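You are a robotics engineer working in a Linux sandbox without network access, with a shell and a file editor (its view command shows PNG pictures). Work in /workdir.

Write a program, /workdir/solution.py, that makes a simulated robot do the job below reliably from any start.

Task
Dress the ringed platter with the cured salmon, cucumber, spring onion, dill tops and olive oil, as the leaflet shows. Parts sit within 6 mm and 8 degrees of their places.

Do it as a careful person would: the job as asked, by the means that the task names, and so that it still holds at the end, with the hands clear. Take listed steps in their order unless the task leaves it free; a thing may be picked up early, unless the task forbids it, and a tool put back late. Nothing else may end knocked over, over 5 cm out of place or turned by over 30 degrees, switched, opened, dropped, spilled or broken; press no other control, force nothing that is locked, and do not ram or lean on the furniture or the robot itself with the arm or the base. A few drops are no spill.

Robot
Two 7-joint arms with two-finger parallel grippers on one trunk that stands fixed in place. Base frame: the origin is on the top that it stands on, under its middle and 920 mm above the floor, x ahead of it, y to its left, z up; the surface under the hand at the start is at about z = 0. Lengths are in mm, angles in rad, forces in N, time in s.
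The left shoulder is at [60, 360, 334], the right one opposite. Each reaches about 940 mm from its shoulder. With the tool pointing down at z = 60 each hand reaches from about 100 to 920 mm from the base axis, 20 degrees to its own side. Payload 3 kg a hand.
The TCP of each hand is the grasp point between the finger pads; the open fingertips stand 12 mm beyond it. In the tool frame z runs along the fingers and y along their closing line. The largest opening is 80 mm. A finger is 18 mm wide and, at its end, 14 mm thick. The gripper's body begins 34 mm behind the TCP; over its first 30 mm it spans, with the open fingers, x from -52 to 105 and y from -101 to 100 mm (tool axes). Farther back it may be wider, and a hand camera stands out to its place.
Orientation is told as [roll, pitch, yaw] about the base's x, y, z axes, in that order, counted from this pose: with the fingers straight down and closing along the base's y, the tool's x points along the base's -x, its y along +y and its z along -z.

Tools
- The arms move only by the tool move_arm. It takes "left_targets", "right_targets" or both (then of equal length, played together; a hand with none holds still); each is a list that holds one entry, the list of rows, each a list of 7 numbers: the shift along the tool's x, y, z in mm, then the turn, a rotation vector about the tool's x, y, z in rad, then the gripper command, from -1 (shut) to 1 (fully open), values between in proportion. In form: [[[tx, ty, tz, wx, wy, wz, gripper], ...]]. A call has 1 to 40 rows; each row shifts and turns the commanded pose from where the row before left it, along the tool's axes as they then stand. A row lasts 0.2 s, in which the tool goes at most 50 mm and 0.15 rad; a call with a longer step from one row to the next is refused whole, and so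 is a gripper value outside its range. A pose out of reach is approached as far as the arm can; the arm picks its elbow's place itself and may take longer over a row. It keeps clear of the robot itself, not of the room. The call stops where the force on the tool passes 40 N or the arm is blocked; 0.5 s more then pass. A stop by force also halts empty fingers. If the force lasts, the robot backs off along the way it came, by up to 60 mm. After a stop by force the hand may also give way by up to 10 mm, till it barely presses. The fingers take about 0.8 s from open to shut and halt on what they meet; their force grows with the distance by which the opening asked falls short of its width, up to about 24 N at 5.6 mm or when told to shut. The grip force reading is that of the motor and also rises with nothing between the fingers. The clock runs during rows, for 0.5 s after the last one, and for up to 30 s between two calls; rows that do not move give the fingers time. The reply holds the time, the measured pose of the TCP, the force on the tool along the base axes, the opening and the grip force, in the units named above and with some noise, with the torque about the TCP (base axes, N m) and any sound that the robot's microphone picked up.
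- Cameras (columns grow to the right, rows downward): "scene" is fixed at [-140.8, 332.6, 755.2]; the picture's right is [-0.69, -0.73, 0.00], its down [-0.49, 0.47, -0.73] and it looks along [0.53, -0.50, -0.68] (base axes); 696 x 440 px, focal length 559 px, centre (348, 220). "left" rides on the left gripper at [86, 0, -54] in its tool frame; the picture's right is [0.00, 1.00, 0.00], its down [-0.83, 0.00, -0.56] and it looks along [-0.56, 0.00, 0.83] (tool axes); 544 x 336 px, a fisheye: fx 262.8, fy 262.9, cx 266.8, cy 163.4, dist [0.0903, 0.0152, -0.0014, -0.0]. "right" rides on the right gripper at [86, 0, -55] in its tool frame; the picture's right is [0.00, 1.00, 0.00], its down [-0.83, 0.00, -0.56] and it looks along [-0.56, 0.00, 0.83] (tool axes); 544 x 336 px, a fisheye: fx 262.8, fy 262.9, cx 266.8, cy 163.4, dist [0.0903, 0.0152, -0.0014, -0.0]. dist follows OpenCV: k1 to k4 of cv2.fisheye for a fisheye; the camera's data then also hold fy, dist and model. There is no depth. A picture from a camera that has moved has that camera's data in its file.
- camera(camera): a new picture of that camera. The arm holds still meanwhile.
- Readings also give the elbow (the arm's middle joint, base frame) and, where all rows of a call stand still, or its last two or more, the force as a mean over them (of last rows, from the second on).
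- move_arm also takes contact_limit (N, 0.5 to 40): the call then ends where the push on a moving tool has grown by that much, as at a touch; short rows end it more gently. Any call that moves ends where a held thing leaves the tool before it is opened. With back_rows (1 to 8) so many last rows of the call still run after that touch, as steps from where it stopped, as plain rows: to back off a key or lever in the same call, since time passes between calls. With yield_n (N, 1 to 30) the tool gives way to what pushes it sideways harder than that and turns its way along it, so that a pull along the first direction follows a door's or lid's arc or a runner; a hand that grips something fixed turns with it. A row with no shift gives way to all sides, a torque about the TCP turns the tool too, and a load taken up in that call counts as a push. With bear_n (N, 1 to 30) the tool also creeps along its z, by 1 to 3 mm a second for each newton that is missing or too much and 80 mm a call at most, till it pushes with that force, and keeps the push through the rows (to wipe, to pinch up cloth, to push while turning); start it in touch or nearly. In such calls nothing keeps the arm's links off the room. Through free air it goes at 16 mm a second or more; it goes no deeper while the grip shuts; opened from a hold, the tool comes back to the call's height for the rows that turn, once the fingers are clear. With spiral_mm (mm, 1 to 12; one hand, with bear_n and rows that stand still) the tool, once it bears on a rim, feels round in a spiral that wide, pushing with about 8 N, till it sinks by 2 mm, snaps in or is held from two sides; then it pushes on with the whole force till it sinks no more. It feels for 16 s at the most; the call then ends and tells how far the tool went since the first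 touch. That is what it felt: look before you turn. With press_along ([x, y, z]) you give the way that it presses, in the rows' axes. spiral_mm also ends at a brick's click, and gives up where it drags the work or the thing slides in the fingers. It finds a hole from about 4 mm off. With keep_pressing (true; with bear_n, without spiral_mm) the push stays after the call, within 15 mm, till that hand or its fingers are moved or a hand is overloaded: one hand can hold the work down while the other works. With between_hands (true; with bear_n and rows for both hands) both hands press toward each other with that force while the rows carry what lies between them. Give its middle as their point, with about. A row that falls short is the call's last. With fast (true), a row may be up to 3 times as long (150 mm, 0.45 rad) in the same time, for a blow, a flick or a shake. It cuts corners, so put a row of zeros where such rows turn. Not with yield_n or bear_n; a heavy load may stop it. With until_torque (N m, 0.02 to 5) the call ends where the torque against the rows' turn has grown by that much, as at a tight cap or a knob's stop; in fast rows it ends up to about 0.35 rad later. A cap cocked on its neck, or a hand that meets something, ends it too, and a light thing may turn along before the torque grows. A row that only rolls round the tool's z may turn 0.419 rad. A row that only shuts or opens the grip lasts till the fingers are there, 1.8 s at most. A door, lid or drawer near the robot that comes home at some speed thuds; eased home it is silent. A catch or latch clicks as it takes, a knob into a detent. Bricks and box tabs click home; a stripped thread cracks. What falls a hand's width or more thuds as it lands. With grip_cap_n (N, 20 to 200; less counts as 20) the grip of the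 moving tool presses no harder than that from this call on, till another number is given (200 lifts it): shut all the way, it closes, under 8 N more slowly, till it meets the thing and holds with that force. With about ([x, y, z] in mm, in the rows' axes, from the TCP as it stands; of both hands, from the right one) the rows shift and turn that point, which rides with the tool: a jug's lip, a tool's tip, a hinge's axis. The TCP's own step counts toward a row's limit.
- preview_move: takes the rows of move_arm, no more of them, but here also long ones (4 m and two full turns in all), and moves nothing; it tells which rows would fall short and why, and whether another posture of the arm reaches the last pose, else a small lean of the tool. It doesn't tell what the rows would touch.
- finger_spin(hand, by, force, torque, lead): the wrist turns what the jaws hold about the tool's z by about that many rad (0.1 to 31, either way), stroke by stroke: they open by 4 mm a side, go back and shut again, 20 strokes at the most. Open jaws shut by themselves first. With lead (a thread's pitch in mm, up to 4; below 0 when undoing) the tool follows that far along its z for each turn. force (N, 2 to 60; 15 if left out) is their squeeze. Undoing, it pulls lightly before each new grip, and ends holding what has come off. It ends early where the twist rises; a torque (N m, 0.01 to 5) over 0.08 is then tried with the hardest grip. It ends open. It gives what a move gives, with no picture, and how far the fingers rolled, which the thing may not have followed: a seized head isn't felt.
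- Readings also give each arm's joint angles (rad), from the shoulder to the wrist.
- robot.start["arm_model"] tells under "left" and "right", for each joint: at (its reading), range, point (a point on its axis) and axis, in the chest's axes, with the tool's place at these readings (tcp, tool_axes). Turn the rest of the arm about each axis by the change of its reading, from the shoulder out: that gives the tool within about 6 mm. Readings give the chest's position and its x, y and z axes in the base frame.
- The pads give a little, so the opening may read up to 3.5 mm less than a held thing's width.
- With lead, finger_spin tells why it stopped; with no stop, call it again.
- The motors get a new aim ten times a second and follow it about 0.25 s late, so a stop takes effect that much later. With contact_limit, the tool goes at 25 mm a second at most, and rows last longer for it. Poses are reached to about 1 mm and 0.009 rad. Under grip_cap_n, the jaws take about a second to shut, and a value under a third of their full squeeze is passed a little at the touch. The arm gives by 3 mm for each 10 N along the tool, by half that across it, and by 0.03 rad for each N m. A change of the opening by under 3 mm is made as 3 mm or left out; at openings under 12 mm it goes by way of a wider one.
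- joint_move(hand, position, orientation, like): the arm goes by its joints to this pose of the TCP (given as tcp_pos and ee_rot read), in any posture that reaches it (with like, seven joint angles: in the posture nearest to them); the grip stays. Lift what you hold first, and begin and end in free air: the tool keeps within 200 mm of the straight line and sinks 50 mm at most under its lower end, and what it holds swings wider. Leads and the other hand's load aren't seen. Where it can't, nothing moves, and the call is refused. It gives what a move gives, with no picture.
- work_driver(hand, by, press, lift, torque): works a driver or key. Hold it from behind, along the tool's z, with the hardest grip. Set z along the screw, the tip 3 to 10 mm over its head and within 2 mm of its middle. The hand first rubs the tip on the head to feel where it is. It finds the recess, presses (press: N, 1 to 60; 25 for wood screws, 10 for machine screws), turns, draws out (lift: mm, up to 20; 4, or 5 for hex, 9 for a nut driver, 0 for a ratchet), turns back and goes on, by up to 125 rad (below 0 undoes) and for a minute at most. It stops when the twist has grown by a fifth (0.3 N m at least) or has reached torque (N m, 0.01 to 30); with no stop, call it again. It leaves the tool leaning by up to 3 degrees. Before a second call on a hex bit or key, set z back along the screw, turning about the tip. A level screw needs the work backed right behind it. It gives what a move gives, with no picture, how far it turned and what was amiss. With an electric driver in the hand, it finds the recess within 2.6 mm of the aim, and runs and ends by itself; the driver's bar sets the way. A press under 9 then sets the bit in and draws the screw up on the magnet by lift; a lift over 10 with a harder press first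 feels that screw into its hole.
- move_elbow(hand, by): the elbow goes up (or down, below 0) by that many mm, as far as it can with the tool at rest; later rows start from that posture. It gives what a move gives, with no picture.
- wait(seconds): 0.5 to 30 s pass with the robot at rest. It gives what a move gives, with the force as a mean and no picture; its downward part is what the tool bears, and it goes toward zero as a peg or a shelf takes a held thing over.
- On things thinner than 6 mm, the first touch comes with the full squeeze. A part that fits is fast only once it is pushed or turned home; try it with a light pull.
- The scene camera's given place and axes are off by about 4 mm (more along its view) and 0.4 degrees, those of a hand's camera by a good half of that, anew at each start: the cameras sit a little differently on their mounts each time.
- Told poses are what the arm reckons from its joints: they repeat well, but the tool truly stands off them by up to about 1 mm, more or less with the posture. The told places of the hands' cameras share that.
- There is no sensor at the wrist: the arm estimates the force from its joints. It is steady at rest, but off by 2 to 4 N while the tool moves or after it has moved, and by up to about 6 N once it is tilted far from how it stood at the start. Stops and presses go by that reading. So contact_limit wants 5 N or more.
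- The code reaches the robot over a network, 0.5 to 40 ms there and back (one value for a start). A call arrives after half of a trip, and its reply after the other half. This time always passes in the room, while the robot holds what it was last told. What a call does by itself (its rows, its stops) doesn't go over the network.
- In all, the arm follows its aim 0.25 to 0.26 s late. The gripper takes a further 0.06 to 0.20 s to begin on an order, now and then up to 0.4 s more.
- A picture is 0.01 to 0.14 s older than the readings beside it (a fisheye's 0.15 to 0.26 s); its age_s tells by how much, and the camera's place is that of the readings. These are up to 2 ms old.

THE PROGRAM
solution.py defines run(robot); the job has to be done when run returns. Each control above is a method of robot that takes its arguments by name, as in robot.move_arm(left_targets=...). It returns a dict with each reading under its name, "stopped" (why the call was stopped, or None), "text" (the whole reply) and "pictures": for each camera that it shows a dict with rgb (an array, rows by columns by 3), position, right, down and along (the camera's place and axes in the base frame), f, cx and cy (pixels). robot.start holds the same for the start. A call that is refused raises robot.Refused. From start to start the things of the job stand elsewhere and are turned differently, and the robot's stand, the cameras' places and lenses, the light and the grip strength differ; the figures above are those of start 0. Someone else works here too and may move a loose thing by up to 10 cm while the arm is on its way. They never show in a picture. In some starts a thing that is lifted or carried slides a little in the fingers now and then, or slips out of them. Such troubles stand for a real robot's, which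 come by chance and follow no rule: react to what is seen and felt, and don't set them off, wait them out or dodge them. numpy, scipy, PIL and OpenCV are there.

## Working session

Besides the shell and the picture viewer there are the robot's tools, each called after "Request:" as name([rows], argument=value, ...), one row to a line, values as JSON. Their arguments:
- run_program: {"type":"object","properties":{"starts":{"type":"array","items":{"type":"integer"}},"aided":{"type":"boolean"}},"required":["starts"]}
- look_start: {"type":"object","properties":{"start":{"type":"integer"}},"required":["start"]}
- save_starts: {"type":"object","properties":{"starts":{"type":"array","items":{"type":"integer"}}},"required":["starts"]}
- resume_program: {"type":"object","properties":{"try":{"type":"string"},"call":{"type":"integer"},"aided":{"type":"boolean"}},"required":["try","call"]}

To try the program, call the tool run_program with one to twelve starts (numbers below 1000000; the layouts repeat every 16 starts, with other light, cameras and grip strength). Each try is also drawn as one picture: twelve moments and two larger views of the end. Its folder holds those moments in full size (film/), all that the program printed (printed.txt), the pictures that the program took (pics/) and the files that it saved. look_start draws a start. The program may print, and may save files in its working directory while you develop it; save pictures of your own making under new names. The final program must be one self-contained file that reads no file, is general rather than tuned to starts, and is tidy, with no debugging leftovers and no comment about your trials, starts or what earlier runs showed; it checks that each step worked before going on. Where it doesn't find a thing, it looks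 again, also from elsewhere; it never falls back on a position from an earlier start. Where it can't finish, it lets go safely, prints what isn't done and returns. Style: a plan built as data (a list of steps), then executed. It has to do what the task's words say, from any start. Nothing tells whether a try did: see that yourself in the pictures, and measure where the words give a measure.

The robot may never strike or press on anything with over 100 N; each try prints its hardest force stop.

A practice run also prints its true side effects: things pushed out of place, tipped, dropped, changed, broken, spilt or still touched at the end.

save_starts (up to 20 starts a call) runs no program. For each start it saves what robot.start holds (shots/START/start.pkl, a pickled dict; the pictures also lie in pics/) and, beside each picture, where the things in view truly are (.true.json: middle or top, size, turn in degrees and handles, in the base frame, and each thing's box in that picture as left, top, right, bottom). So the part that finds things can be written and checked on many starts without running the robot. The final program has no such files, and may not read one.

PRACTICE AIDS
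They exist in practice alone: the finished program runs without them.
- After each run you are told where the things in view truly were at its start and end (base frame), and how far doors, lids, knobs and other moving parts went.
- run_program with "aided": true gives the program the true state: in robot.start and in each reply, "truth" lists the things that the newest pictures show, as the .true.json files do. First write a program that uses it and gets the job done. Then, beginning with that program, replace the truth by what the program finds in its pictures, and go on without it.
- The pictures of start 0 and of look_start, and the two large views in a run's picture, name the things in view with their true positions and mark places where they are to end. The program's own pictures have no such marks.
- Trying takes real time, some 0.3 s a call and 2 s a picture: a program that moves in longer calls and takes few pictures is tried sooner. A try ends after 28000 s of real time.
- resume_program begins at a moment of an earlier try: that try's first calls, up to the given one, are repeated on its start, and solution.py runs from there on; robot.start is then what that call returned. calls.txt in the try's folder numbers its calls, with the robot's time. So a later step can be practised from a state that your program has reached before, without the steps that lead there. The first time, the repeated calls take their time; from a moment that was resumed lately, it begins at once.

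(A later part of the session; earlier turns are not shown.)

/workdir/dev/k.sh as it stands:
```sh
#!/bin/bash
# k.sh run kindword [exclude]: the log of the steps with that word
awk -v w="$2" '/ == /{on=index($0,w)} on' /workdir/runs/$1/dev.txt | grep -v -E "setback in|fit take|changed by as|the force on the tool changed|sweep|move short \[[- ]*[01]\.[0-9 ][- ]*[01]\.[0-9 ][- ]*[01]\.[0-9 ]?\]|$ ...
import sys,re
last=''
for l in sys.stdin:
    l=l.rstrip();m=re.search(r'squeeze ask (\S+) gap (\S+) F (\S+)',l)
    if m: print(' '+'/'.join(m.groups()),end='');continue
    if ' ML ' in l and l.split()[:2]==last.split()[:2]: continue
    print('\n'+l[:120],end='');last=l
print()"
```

Request:
run_program(starts=[48,50,52,54,55,56,57,59,60,63], aided=true)

```text
start 48: the program ran to its end; ended at 1965 s after 1488 calls; force stops 0; side effects: none; picture: runs/033_start48/film.png
truly, at the start (base frame, mm): ringed platter middle [350.0, -220.0, 7.0], turned -90.0 degrees; cucumber cup middle [212.0, 59.0, 21.0], turned -90.0 degrees; salmon roll middle [254.0, -463.0, 23.0], turned -114.0 degrees; dill top middle [574.0, 72.0, 6.0], turned 127.0 degrees; cucumber ribbon curl middle [411.0, 10.0, 14.0], turned 14.0 degrees; spring onion brush middle [495.0, 38.0, 37.0], turned -90.0 degrees; cucumber cup middle [322.0, -66.0, 17.0], turned -176.0 degrees; salmon roll middle [186.0, -335.0, 14.0], turned 8.0 degrees; dill top middle [501.0, -139.0, 6.0], turned 79.0 degrees; cucumber ribbon curl middle [193.0, -112.0, 19.0], turned 158.0 degrees; spring onion brush middle [495.0, -26.0, 37.0], turned -90.0 degrees; cucumber cup middle [181.0, -247.0, 13.0], turned 95.0 degrees; salmon roll middle [469.0, -391.0, 15.0], turned 18.0 degrees; dill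 top middle [493.0, -328.0, 6.0], turned 35.0 degrees; cucumber ribbon curl middle [345.0, -1.0, 14.0], turned 5.0 degrees; spring onion brush middle [495.0, -90.0, 37.0], turned -90.0 degrees
truly, at the end (base frame, mm): ringed platter middle [350.0, -220.0, 7.0], turned -90.0 degrees; cucumber cup middle [316.0, -279.0, 22.0], turned -14.0 degrees; salmon roll middle [316.0, -279.0, 33.0], turned -23.0 degrees; dill top middle [311.0, -278.0, 54.0], turned -160.0 degrees; cucumber ribbon curl middle [383.0, -279.0, 23.0], turned 175.0 degrees; spring onion brush middle [384.0, -279.0, 41.0], turned -106.0 degrees; cucumber cup middle [420.0, -222.0, 22.0], turned 112.0 degrees; salmon roll middle [313.0, -161.0, 33.0], turned -143.0 degrees; dill top middle [415.0, -224.0, 54.0], turned -131.0 degrees; cucumber ribbon curl middle [283.0, -220.0, 23.0], turned -108.0 degrees; spring onion brush middle [283.0, -220.0, 41.0], turned 80.0 degrees; cucumber cup middle [314.0, -161.0, 22.0], turned -141.0 degrees; salmon roll middle [419.0, -221.0, 33.0], turned -12.0 degrees; dill top middle [310.0, -163.0, 54.0], turned -151.0 degrees; cucumber ribbon curl middle [385.0, -162.0, 23.0], turned -41.0 degrees; spring onion brush middle [385.0, -162.0, 41.0], turned -105.0 degrees
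the cucumber curl on ring 6: the fingers found nothing to hold
the dill top on ring 3: it has slipped out of the fingers
the dill top on ring 5: it does not sit in its place
326 views 2281 s

start 50: the program ran to its end; ended at 2266 s after 1591 calls; force stops 0; side effects: none; picture: runs/033_start50/film.png
truly, at the start (base frame, mm): ringed platter middle [350.0, -70.0, 7.0], turned -90.0 degrees; cucumber cup middle [212.0, 209.0, 21.0], turned -90.0 degrees; salmon roll middle [175.0, -121.0, 15.0], turned 57.0 degrees; dill top middle [621.0, 189.0, 6.0], turned -107.0 degrees; cucumber ribbon curl middle [189.0, -43.0, 14.0], turned 118.0 degrees; spring onion brush middle [477.0, 207.0, 37.0], turned -88.0 degrees; cucumber cup middle [380.0, 193.0, 13.0], turned -138.0 degrees; salmon roll middle [413.0, -228.0, 14.0], turned -81.0 degrees; dill top middle [504.0, -18.0, 6.0], turned 155.0 degrees; cucumber ribbon curl middle [273.0, 145.0, 22.0], turned -20.0 degrees; spring onion brush middle [479.0, 143.0, 37.0], turned -88.0 degrees; cucumber cup middle [212.0, 81.0, 21.0], turned -40.0 degrees; salmon roll middle [495.0, -94.0, 15.0], turned 44.0 degrees; dill top middle [504.0, -151.0, 6.0], turned -12.0 degrees; cucumber ribbon curl middle [273.0, 81.0, 22.0], turned 50.0 degrees; spring onion brush middle [481.0, 79.0, 37.0], turned -88.0 degrees
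truly, at the end (base frame, mm): ringed platter middle [350.0, -70.0, 7.0], turned -90.0 degrees; cucumber cup middle [316.0, -129.0, 22.0], turned 40.0 degrees; salmon roll middle [317.0, -12.0, 33.0], turned 177.0 degrees; dill top middle [313.0, -129.0, 54.0], turned -151.0 degrees; cucumber ribbon curl middle [282.0, -70.0, 23.0], turned 141.0 degrees; spring onion brush middle [384.0, -130.0, 41.0], turned -119.0 degrees; cucumber cup middle [318.0, -10.0, 22.0], turned -109.0 degrees; salmon roll middle [318.0, -129.0, 33.0], turned 53.0 degrees; dill top middle [414.0, -67.0, 54.0], turned -169.0 degrees; cucumber ribbon curl middle [384.0, -129.0, 23.0], turned -25.0 degrees; spring onion brush middle [282.0, -70.0, 41.0], turned -113.0 degrees; cucumber cup middle [419.0, -69.0, 22.0], turned -139.0 degrees; salmon roll middle [419.0, -69.0, 33.0], turned 48.0 degrees; dill top middle [312.0, -13.0, 54.0], turned -141.0 degrees; cucumber ribbon curl middle [385.0, -11.0, 23.0], turned 43.0 degrees; spring onion brush middle [385.0, -11.0, 41.0], turned -78.0 degrees
the salmon roll on ring 1: it has slipped out of the fingers
the dill top on ring 1: it has shifted in the fingers
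the dill top on ring 1: it has missed the hole
363 views 2635 s

start 52: the program ran to its end; ended at 1944 s after 1403 calls; force stops 0; side effects: none; picture: runs/033_start52/film.png
truly, at the start (base frame, mm): ringed platter middle [350.0, -120.0, 7.0], turned -90.0 degrees; cucumber cup middle [212.0, 159.0, 21.0], turned -90.0 degrees; salmon roll middle [172.0, -257.0, 15.0], turned -176.0 degrees; dill top middle [630.0, 136.0, 6.0], turned -85.0 degrees; cucumber ribbon curl middle [379.0, 67.0, 14.0], turned -179.0 degrees; spring onion brush middle [495.0, 138.0, 37.0], turned -90.0 degrees; cucumber cup middle [212.0, 95.0, 21.0], turned -65.0 degrees; salmon roll middle [184.0, -403.0, 15.0], turned 93.0 degrees; dill top middle [518.0, -60.0, 6.0], turned 107.0 degrees; cucumber ribbon curl middle [189.0, -140.0, 14.0], turned -68.0 degrees; spring onion brush middle [495.0, 74.0, 37.0], turned -90.0 degrees; cucumber cup middle [183.0, 3.0, 21.0], turned -160.0 degrees; salmon roll middle [271.0, -439.0, 15.0], turned 116.0 degrees; dill top middle [442.0, 192.0, 6.0], turned -34.0 degrees; cucumber ribbon curl middle [311.0, 50.0, 20.0], turned -58.0 degrees; spring onion brush middle [495.0, 10.0, 37.0], turned -90.0 degrees
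truly, at the end (base frame, mm): ringed platter middle [350.0, -120.0, 7.0], turned -90.0 degrees; cucumber cup middle [317.0, -179.0, 22.0], turned -153.0 degrees; salmon roll middle [420.0, -120.0, 33.0], turned 24.0 degrees; dill top middle [314.0, -181.0, 54.0], turned -151.0 degrees; cucumber ribbon curl middle [382.0, -61.0, 23.0], turned -176.0 degrees; spring onion brush middle [384.0, -180.0, 41.0], turned -110.0 degrees; cucumber cup middle [317.0, -60.0, 22.0], turned -93.0 degrees; salmon roll middle [316.0, -61.0, 33.0], turned 105.0 degrees; dill top middle [419.0, -117.0, 54.0], turned 110.0 degrees; cucumber ribbon curl middle [384.0, -179.0, 23.0], turned -137.0 degrees; spring onion brush middle [284.0, -121.0, 41.0], turned -104.0 degrees; cucumber cup middle [418.0, -119.0, 22.0], turned 104.0 degrees; salmon roll middle [317.0, -179.0, 33.0], turned -125.0 degrees; dill top middle [312.0, -58.0, 54.0], turned 156.0 degrees; cucumber ribbon curl middle [282.0, -120.0, 23.0], turned 122.0 degrees; spring onion brush middle [382.0, -61.0, 41.0], turned -88.0 degrees
the cucumber curl on ring 4: the fingers found nothing to hold
the dill top on ring 1: it does not sit in its place
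the dill top on ring 3: it does not sit in its place
276 views 2373 s

start 54: the program did not end by itself; ended at 1287 s after 936 calls; force stops 0; side effects: bites dill2 is still touched; picture: runs/033_start54/film.png
truly, at the start (base frame, mm): ringed platter middle [350.0, -320.0, 7.0], turned -90.0 degrees; cucumber cup middle [193.0, -296.0, 13.0], turned -80.0 degrees; salmon roll middle [304.0, -565.0, 23.0], turned 128.0 degrees; dill top middle [425.0, -144.0, 6.0], turned -48.0 degrees; cucumber ribbon curl middle [357.0, -138.0, 14.0], turned -79.0 degrees; spring onion brush middle [509.0, -48.0, 37.0], turned -89.0 degrees; cucumber cup middle [173.0, -83.0, 19.0], turned 103.0 degrees; salmon roll middle [186.0, -406.0, 15.0], turned -117.0 degrees; dill top middle [433.0, -51.0, 6.0], turned 95.0 degrees; cucumber ribbon curl middle [342.0, -58.0, 14.0], turned 106.0 degrees; spring onion brush middle [510.0, -112.0, 37.0], turned -89.0 degrees; cucumber cup middle [174.0, -162.0, 20.0], turned -74.0 degrees; salmon roll middle [495.0, -596.0, 15.0], turned -75.0 degrees; dill top middle [527.0, -269.0, 6.0], turned 154.0 degrees; cucumber ribbon curl middle [273.0, -169.0, 22.0], turned 50.0 degrees; spring onion brush middle [511.0, -176.0, 37.0], turned -89.0 degrees
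truly, at the end (base frame, mm): ringed platter middle [350.0, -320.0, 7.0], turned -90.0 degrees; cucumber cup middle [316.0, -379.0, 22.0], turned 173.0 degrees; salmon roll middle [318.0, -261.0, 33.0], turned 38.0 degrees; dill top middle [425.0, -144.0, 6.0], turned -48.0 degrees; cucumber ribbon curl middle [384.0, -261.0, 23.0], turned -130.0 degrees; spring onion brush middle [383.0, -379.0, 41.0], turned -111.0 degrees; cucumber cup middle [316.0, -261.0, 22.0], turned 95.0 degrees; salmon roll middle [417.0, -319.0, 33.0], turned -53.0 degrees; dill top middle [433.0, -51.0, 6.0], turned 95.0 degrees; cucumber ribbon curl middle [382.0, -379.0, 23.0], turned 75.0 degrees; spring onion brush middle [283.0, -320.0, 41.0], turned -134.0 degrees; cucumber cup middle [416.0, -319.0, 22.0], turned -64.0 degrees; salmon roll middle [317.0, -379.0, 33.0], turned 167.0 degrees; dill top middle [414.0, -320.0, 108.0], turned -111.0 degrees; cucumber ribbon curl middle [282.0, -320.0, 23.0], turned 75.0 degrees; spring onion brush middle [384.0, -261.0, 41.0], turned -112.0 degrees
the cucumber cup on ring 5: the right arm refused a move: it found no way there; nothing moved
the cucumber cup on ring 5: the fingers met something on their way to the cucumber cup
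the cucumber cup on ring 5: the right arm refused a move: it found no way there; nothing moved

start 55: the program ran to its end; ended at 2156 s after 1549 calls; force stops 0; side effects: none; picture: runs/033_start55/film.png
truly, at the start (base frame, mm): ringed platter middle [350.0, -120.0, 7.0], turned -90.0 degrees; cucumber cup middle [212.0, 159.0, 21.0], turned -90.0 degrees; salmon roll middle [425.0, -298.0, 14.0], turned 92.0 degrees; dill top middle [506.0, 168.0, 41.0], turned -94.0 degrees; cucumber ribbon curl middle [341.0, 154.0, 14.0], turned -17.0 degrees; spring onion brush middle [506.0, 140.0, 37.0], turned -93.0 degrees; cucumber cup middle [212.0, 95.0, 21.0], turned -65.0 degrees; salmon roll middle [498.0, -376.0, 15.0], turned 55.0 degrees; dill top middle [434.0, 158.0, 6.0], turned 5.0 degrees; cucumber ribbon curl middle [418.0, 63.0, 14.0], turned -52.0 degrees; spring onion brush middle [503.0, 76.0, 37.0], turned -93.0 degrees; cucumber cup middle [187.0, -82.0, 13.0], turned -96.0 degrees; salmon roll middle [502.0, -220.0, 15.0], turned -72.0 degrees; dill top middle [598.0, 103.0, 6.0], turned -131.0 degrees; cucumber ribbon curl middle [175.0, -183.0, 14.0], turned 128.0 degrees; spring onion brush middle [499.0, 12.0, 37.0], turned -93.0 degrees
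truly, at the end (base frame, mm): ringed platter middle [350.0, -120.0, 7.0], turned -90.0 degrees; cucumber cup middle [318.0, -177.0, 22.0], turned -143.0 degrees; salmon roll middle [317.0, -60.0, 33.0], turned -174.0 degrees; dill top middle [311.0, -62.0, 53.0], turned -100.0 degrees; cucumber ribbon curl middle [384.0, -178.0, 23.0], turned -23.0 degrees; spring onion brush middle [384.0, -178.0, 41.0], turned 35.0 degrees; cucumber cup middle [317.0, -61.0, 22.0], turned -75.0 degrees; salmon roll middle [316.0, -177.0, 33.0], turned 75.0 degrees; dill top middle [415.0, -117.0, 54.0], turned 179.0 degrees; cucumber ribbon curl middle [384.0, -61.0, 23.0], turned -15.0 degrees; spring onion brush middle [282.0, -119.0, 41.0], turned -82.0 degrees; cucumber cup middle [418.0, -119.0, 22.0], turned -162.0 degrees; salmon roll middle [419.0, -120.0, 33.0], turned -48.0 degrees; dill top middle [318.0, -171.0, 53.0], turned 134.0 degrees; cucumber ribbon curl middle [282.0, -119.0, 23.0], turned -40.0 degrees; spring onion brush middle [384.0, -62.0, 41.0], turned -104.0 degrees
the dill top on ring 1: it has slipped out of the fingers
the dill top on ring 1: it has slipped out of the fingers
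the dill top on ring 3: it has shifted in the fingers
322 views 2676 s

start 56: the program ran to its end; ended at 1488 s after 1062 calls; force stops 0; side effects: none; picture: runs/033_start56/film.png
truly, at the start (base frame, mm): ringed platter middle [350.0, -170.0, 7.0], turned -90.0 degrees; cucumber cup middle [203.0, 76.0, 21.0], turned 11.0 degrees; salmon roll middle [191.0, -461.0, 19.0], turned -120.0 degrees; dill top middle [512.0, -97.0, 6.0], turned 22.0 degrees; cucumber ribbon curl middle [620.0, 89.0, 14.0], turned 120.0 degrees; spring onion brush middle [498.0, 112.0, 37.0], turned -88.0 degrees; cucumber cup middle [425.0, -1.0, 13.0], turned 41.0 degrees; salmon roll middle [510.0, -307.0, 15.0], turned 73.0 degrees; dill top middle [391.0, 90.0, 6.0], turned 115.0 degrees; cucumber ribbon curl middle [304.0, 36.0, 22.0], turned -94.0 degrees; spring onion brush middle [500.0, 48.0, 37.0], turned -88.0 degrees; cucumber cup middle [175.0, -147.0, 13.0], turned -26.0 degrees; salmon roll middle [454.0, -426.0, 15.0], turned 60.0 degrees; dill top middle [501.0, -185.0, 6.0], turned -20.0 degrees; cucumber ribbon curl middle [188.0, -270.0, 14.0], turned -155.0 degrees; spring onion brush middle [503.0, -16.0, 37.0], turned -88.0 degrees
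truly, at the end (base frame, mm): ringed platter middle [350.0, -170.0, 7.0], turned -90.0 degrees; cucumber cup middle [315.0, -228.0, 22.0], turned 127.0 degrees; salmon roll middle [315.0, -227.0, 33.0], turned -153.0 degrees; dill top middle [314.0, -116.0, 54.0], turned -111.0 degrees; cucumber ribbon curl middle [384.0, -228.0, 23.0], turned 49.0 degrees; spring onion brush middle [384.0, -228.0, 41.0], turned -131.0 degrees; cucumber cup middle [419.0, -168.0, 22.0], turned 39.0 degrees; salmon roll middle [419.0, -169.0, 33.0], turned 89.0 degrees; dill top middle [311.0, -226.0, 54.0], turned 178.0 degrees; cucumber ribbon curl middle [384.0, -112.0, 23.0], turned -78.0 degrees; spring onion brush middle [282.0, -171.0, 41.0], turned 51.0 degrees; cucumber cup middle [318.0, -110.0, 22.0], turned 50.0 degrees; salmon roll middle [317.0, -112.0, 33.0], turned 110.0 degrees; dill top middle [415.0, -167.0, 54.0], turned 179.0 degrees; cucumber ribbon curl middle [283.0, -170.0, 23.0], turned -50.0 degrees; spring onion brush middle [384.0, -111.0, 41.0], turned -84.0 degrees
the dill top on ring 1: it has slipped out of the fingers
223 views 1782 s

start 57: the program ran to its end; ended at 1837 s after 1353 calls; force stops 0; side effects: none; picture: runs/033_start57/film.png
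truly, at the start (base frame, mm): ringed platter middle [350.0, -220.0, 7.0], turned -90.0 degrees; cucumber cup middle [212.0, 59.0, 21.0], turned -90.0 degrees; salmon roll middle [510.0, -367.0, 15.0], turned -37.0 degrees; dill top middle [598.0, 102.0, 6.0], turned 103.0 degrees; cucumber ribbon curl middle [389.0, -32.0, 14.0], turned 86.0 degrees; spring onion brush middle [495.0, 38.0, 37.0], turned -90.0 degrees; cucumber cup middle [176.0, -227.0, 13.0], turned -109.0 degrees; salmon roll middle [191.0, -299.0, 15.0], turned -73.0 degrees; dill top middle [466.0, 70.0, 22.0], turned 31.0 degrees; cucumber ribbon curl middle [313.0, -13.0, 19.0], turned 60.0 degrees; spring onion brush middle [495.0, -26.0, 37.0], turned -90.0 degrees; cucumber cup middle [212.0, -69.0, 21.0], turned -40.0 degrees; salmon roll middle [277.0, -538.0, 14.0], turned -179.0 degrees; dill top middle [596.0, 14.0, 6.0], turned -180.0 degrees; cucumber ribbon curl middle [516.0, -184.0, 14.0], turned 109.0 degrees; spring onion brush middle [495.0, -90.0, 37.0], turned -90.0 degrees
truly, at the end (base frame, mm): ringed platter middle [350.0, -220.0, 7.0], turned -90.0 degrees; cucumber cup middle [316.0, -277.0, 22.0], turned 47.0 degrees; salmon roll middle [418.0, -219.0, 33.0], turned -21.0 degrees; dill top middle [312.0, -278.0, 53.0], turned -161.0 degrees; cucumber ribbon curl middle [383.0, -161.0, 23.0], turned 78.0 degrees; spring onion brush middle [385.0, -278.0, 41.0], turned -117.0 degrees; cucumber cup middle [419.0, -220.0, 22.0], turned 82.0 degrees; salmon roll middle [318.0, -162.0, 33.0], turned -34.0 degrees; dill top middle [315.0, -160.0, 54.0], turned 158.0 degrees; cucumber ribbon curl middle [282.0, -221.0, 23.0], turned 61.0 degrees; spring onion brush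 middle [282.0, -220.0, 41.0], turned 58.0 degrees; cucumber cup middle [317.0, -161.0, 22.0], turned -99.0 degrees; salmon roll middle [318.0, -279.0, 33.0], turned -114.0 degrees; dill top middle [417.0, -217.0, 54.0], turned 104.0 degrees; cucumber ribbon curl middle [384.0, -278.0, 23.0], turned 131.0 degrees; spring onion brush middle [384.0, -160.0, 41.0], turned -86.0 degrees
the salmon roll on ring 5: it has slipped out of the fingers
the dill top on ring 1: it has slipped out of the fingers
the dill top on ring 1: it does not sit in its place
280 views 2218 s

start 59: the program ran to its end; ended at 1576 s after 1129 calls; force stops 0; side effects: none; picture: runs/033_start59/film.png
truly, at the start (base frame, mm): ringed platter middle [350.0, -220.0, 7.0], turned -90.0 degrees; cucumber cup middle [196.0, 31.0, 21.0], turned -169.0 degrees; salmon roll middle [350.0, -542.0, 14.0], turned 3.0 degrees; dill top middle [573.0, 15.0, 6.0], turned 115.0 degrees; cucumber ribbon curl middle [353.0, 33.0, 14.0], turned -81.0 degrees; spring onion brush middle [495.0, 38.0, 37.0], turned -90.0 degrees; cucumber cup middle [276.0, 9.0, 21.0], turned 79.0 degrees; salmon roll middle [171.0, -457.0, 15.0], turned 14.0 degrees; dill top middle [440.0, -62.0, 6.0], turned 118.0 degrees; cucumber ribbon curl middle [200.0, -157.0, 14.0], turned 91.0 degrees; spring onion brush middle [495.0, -26.0, 37.0], turned -90.0 degrees; cucumber cup middle [362.0, -41.0, 13.0], turned 128.0 degrees; salmon roll middle [462.0, -452.0, 15.0], turned -171.0 degrees; dill top middle [423.0, 42.0, 6.0], turned 20.0 degrees; cucumber ribbon curl middle [273.0, -69.0, 22.0], turned 50.0 degrees; spring onion brush middle [495.0, -90.0, 37.0], turned -90.0 degrees
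truly, at the end (base frame, mm): ringed platter middle [350.0, -220.0, 7.0], turned -90.0 degrees; cucumber cup middle [319.0, -277.0, 22.0], turned -38.0 degrees; salmon roll middle [319.0, -278.0, 33.0], turned 142.0 degrees; dill top middle [328.0, -264.0, 48.0], turned 163.0 degrees; cucumber ribbon curl middle [384.0, -277.0, 23.0], turned -114.0 degrees; spring onion brush middle [384.0, -277.0, 41.0], turned -144.0 degrees; cucumber cup middle [318.0, -162.0, 22.0], turned 77.0 degrees; salmon roll middle [319.0, -161.0, 33.0], turned 0.0 degrees; dill top middle [414.0, -221.0, 54.0], turned -132.0 degrees; cucumber ribbon curl middle [282.0, -221.0, 23.0], turned 126.0 degrees; spring onion brush middle [283.0, -220.0, 41.0], turned 58.0 degrees; cucumber cup middle [419.0, -218.0, 22.0], turned 93.0 degrees; salmon roll middle [419.0, -219.0, 33.0], turned -119.0 degrees; dill top middle [314.0, -162.0, 54.0], turned -152.0 degrees; cucumber ribbon curl middle [383.0, -161.0, 23.0], turned 59.0 degrees; spring onion brush middle [383.0, -162.0, 41.0], turned -75.0 degrees
the salmon roll on ring 5: the right arm stopped (right hand): the held thing left the tool; the commanded pose is now the measured one
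the salmon roll on ring 5: the right hand cannot set its part down as it holds it
the salmon roll on ring 5: the right hand cannot set its part down as it holds it
243 views 1927 s

start 60: the program ran to its end; ended at 1517 s after 1124 calls; force stops 0; side effects: none; picture: runs/033_start60/film.png
truly, at the start (base frame, mm): ringed platter middle [350.0, -120.0, 7.0], turned -90.0 degrees; cucumber cup middle [200.0, 109.0, 21.0], turned -49.0 degrees; salmon roll middle [507.0, -299.0, 15.0], turned 121.0 degrees; dill top middle [516.0, 167.0, 6.0], turned 99.0 degrees; cucumber ribbon curl middle [380.0, 63.0, 14.0], turned -10.0 degrees; spring onion brush middle [462.0, 175.0, 37.0], turned -93.0 degrees; cucumber cup middle [173.0, -143.0, 13.0], turned -145.0 degrees; salmon roll middle [171.0, -268.0, 15.0], turned -4.0 degrees; dill top middle [516.0, -126.0, 6.0], turned 144.0 degrees; cucumber ribbon curl middle [299.0, 79.0, 22.0], turned 3.0 degrees; spring onion brush middle [458.0, 111.0, 37.0], turned -93.0 degrees; cucumber cup middle [287.0, 150.0, 21.0], turned 56.0 degrees; salmon roll middle [412.0, -271.0, 23.0], turned 45.0 degrees; dill top middle [384.0, 148.0, 6.0], turned -38.0 degrees; cucumber ribbon curl middle [189.0, -61.0, 14.0], turned 24.0 degrees; spring onion brush middle [455.0, 47.0, 37.0], turned -93.0 degrees
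truly, at the end (base frame, mm): ringed platter middle [350.0, -120.0, 7.0], turned -90.0 degrees; cucumber cup middle [318.0, -60.0, 22.0], turned -110.0 degrees; salmon roll middle [319.0, -60.0, 33.0], turned 154.0 degrees; dill top middle [312.0, -176.0, 54.0], turned -171.0 degrees; cucumber ribbon curl middle [384.0, -60.0, 23.0], turned 24.0 degrees; spring onion brush middle [383.0, -178.0, 41.0], turned -96.0 degrees; cucumber cup middle [418.0, -119.0, 22.0], turned -28.0 degrees; salmon roll middle [317.0, -179.0, 33.0], turned -40.0 degrees; dill top middle [414.0, -123.0, 54.0], turned -120.0 degrees; cucumber ribbon curl middle [384.0, -178.0, 23.0], turned -57.0 degrees; spring onion brush middle [283.0, -119.0, 41.0], turned -118.0 degrees; cucumber cup middle [317.0, -179.0, 22.0], turned 25.0 degrees; salmon roll middle [418.0, -120.0, 33.0], turned 95.0 degrees; dill top middle [314.0, -61.0, 54.0], turned -151.0 degrees; cucumber ribbon curl middle [283.0, -119.0, 23.0], turned -13.0 degrees; spring onion brush middle [385.0, -61.0, 41.0], turned -83.0 degrees
the salmon roll on ring 3: the fingers met something on their way to the salmon roll
the salmon roll on ring 5: the fingers met something on their way to the salmon roll
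the salmon roll on ring 5: the fingers met something on their way to the salmon roll
226 views 1798 s

start 63: the program ran to its end; ended at 2532 s after 1724 calls; force stops 0; side effects: none; picture: runs/033_start63/film.png
truly, at the start (base frame, mm): ringed platter middle [350.0, -120.0, 7.0], turned -90.0 degrees; cucumber cup middle [212.0, 159.0, 21.0], turned -90.0 degrees; salmon roll middle [489.0, -283.0, 15.0], turned -1.0 degrees; dill top middle [593.0, 116.0, 6.0], turned 75.0 degrees; cucumber ribbon curl middle [280.0, 130.0, 22.0], turned -177.0 degrees; spring onion brush middle [498.0, 138.0, 37.0], turned -89.0 degrees; cucumber cup middle [386.0, 153.0, 13.0], turned 90.0 degrees; salmon roll middle [260.0, -343.0, 23.0], turned -169.0 degrees; dill top middle [397.0, 70.0, 6.0], turned 69.0 degrees; cucumber ribbon curl middle [180.0, -173.0, 14.0], turned 61.0 degrees; spring onion brush middle [499.0, 74.0, 37.0], turned -89.0 degrees; cucumber cup middle [187.0, 45.0, 21.0], turned 44.0 degrees; salmon roll middle [444.0, -300.0, 15.0], turned 175.0 degrees; dill top middle [525.0, -221.0, 6.0], turned -118.0 degrees; cucumber ribbon curl middle [312.0, 47.0, 20.0], turned -11.0 degrees; spring onion brush middle [501.0, 10.0, 37.0], turned -89.0 degrees
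truly, at the end (base frame, mm): ringed platter middle [350.0, -120.0, 7.0], turned -90.0 degrees; cucumber cup middle [316.0, -179.0, 22.0], turned -121.0 degrees; salmon roll middle [421.0, -120.0, 33.0], turned 30.0 degrees; dill top middle [371.0, -141.0, 35.0], turned -134.0 degrees; cucumber ribbon curl middle [381.0, -181.0, 23.0], turned 162.0 degrees; spring onion brush middle [382.0, -181.0, 41.0], turned -113.0 degrees; cucumber cup middle [420.0, -120.0, 22.0], turned 65.0 degrees; salmon roll middle [317.0, -180.0, 33.0], turned -77.0 degrees; dill top middle [377.0, -143.0, 30.0], turned -62.0 degrees; cucumber ribbon curl middle [282.0, -121.0, 23.0], turned -113.0 degrees; spring onion brush middle [281.0, -122.0, 41.0], turned -78.0 degrees; cucumber cup middle [317.0, -61.0, 22.0], turned 43.0 degrees; salmon roll middle [319.0, -61.0, 33.0], turned -151.0 degrees; dill top middle [422.0, -118.0, 54.0], turned -161.0 degrees; cucumber ribbon curl middle [384.0, -61.0, 23.0], turned 47.0 degrees; spring onion brush middle [384.0, -62.0, 41.0], turned -94.0 degrees
the dill top on ring 1: it does not sit in its place
the dill top on ring 1: it has slipped out of the fingers
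the dill top on ring 1: it has missed the hole
410 views 3443 s
```

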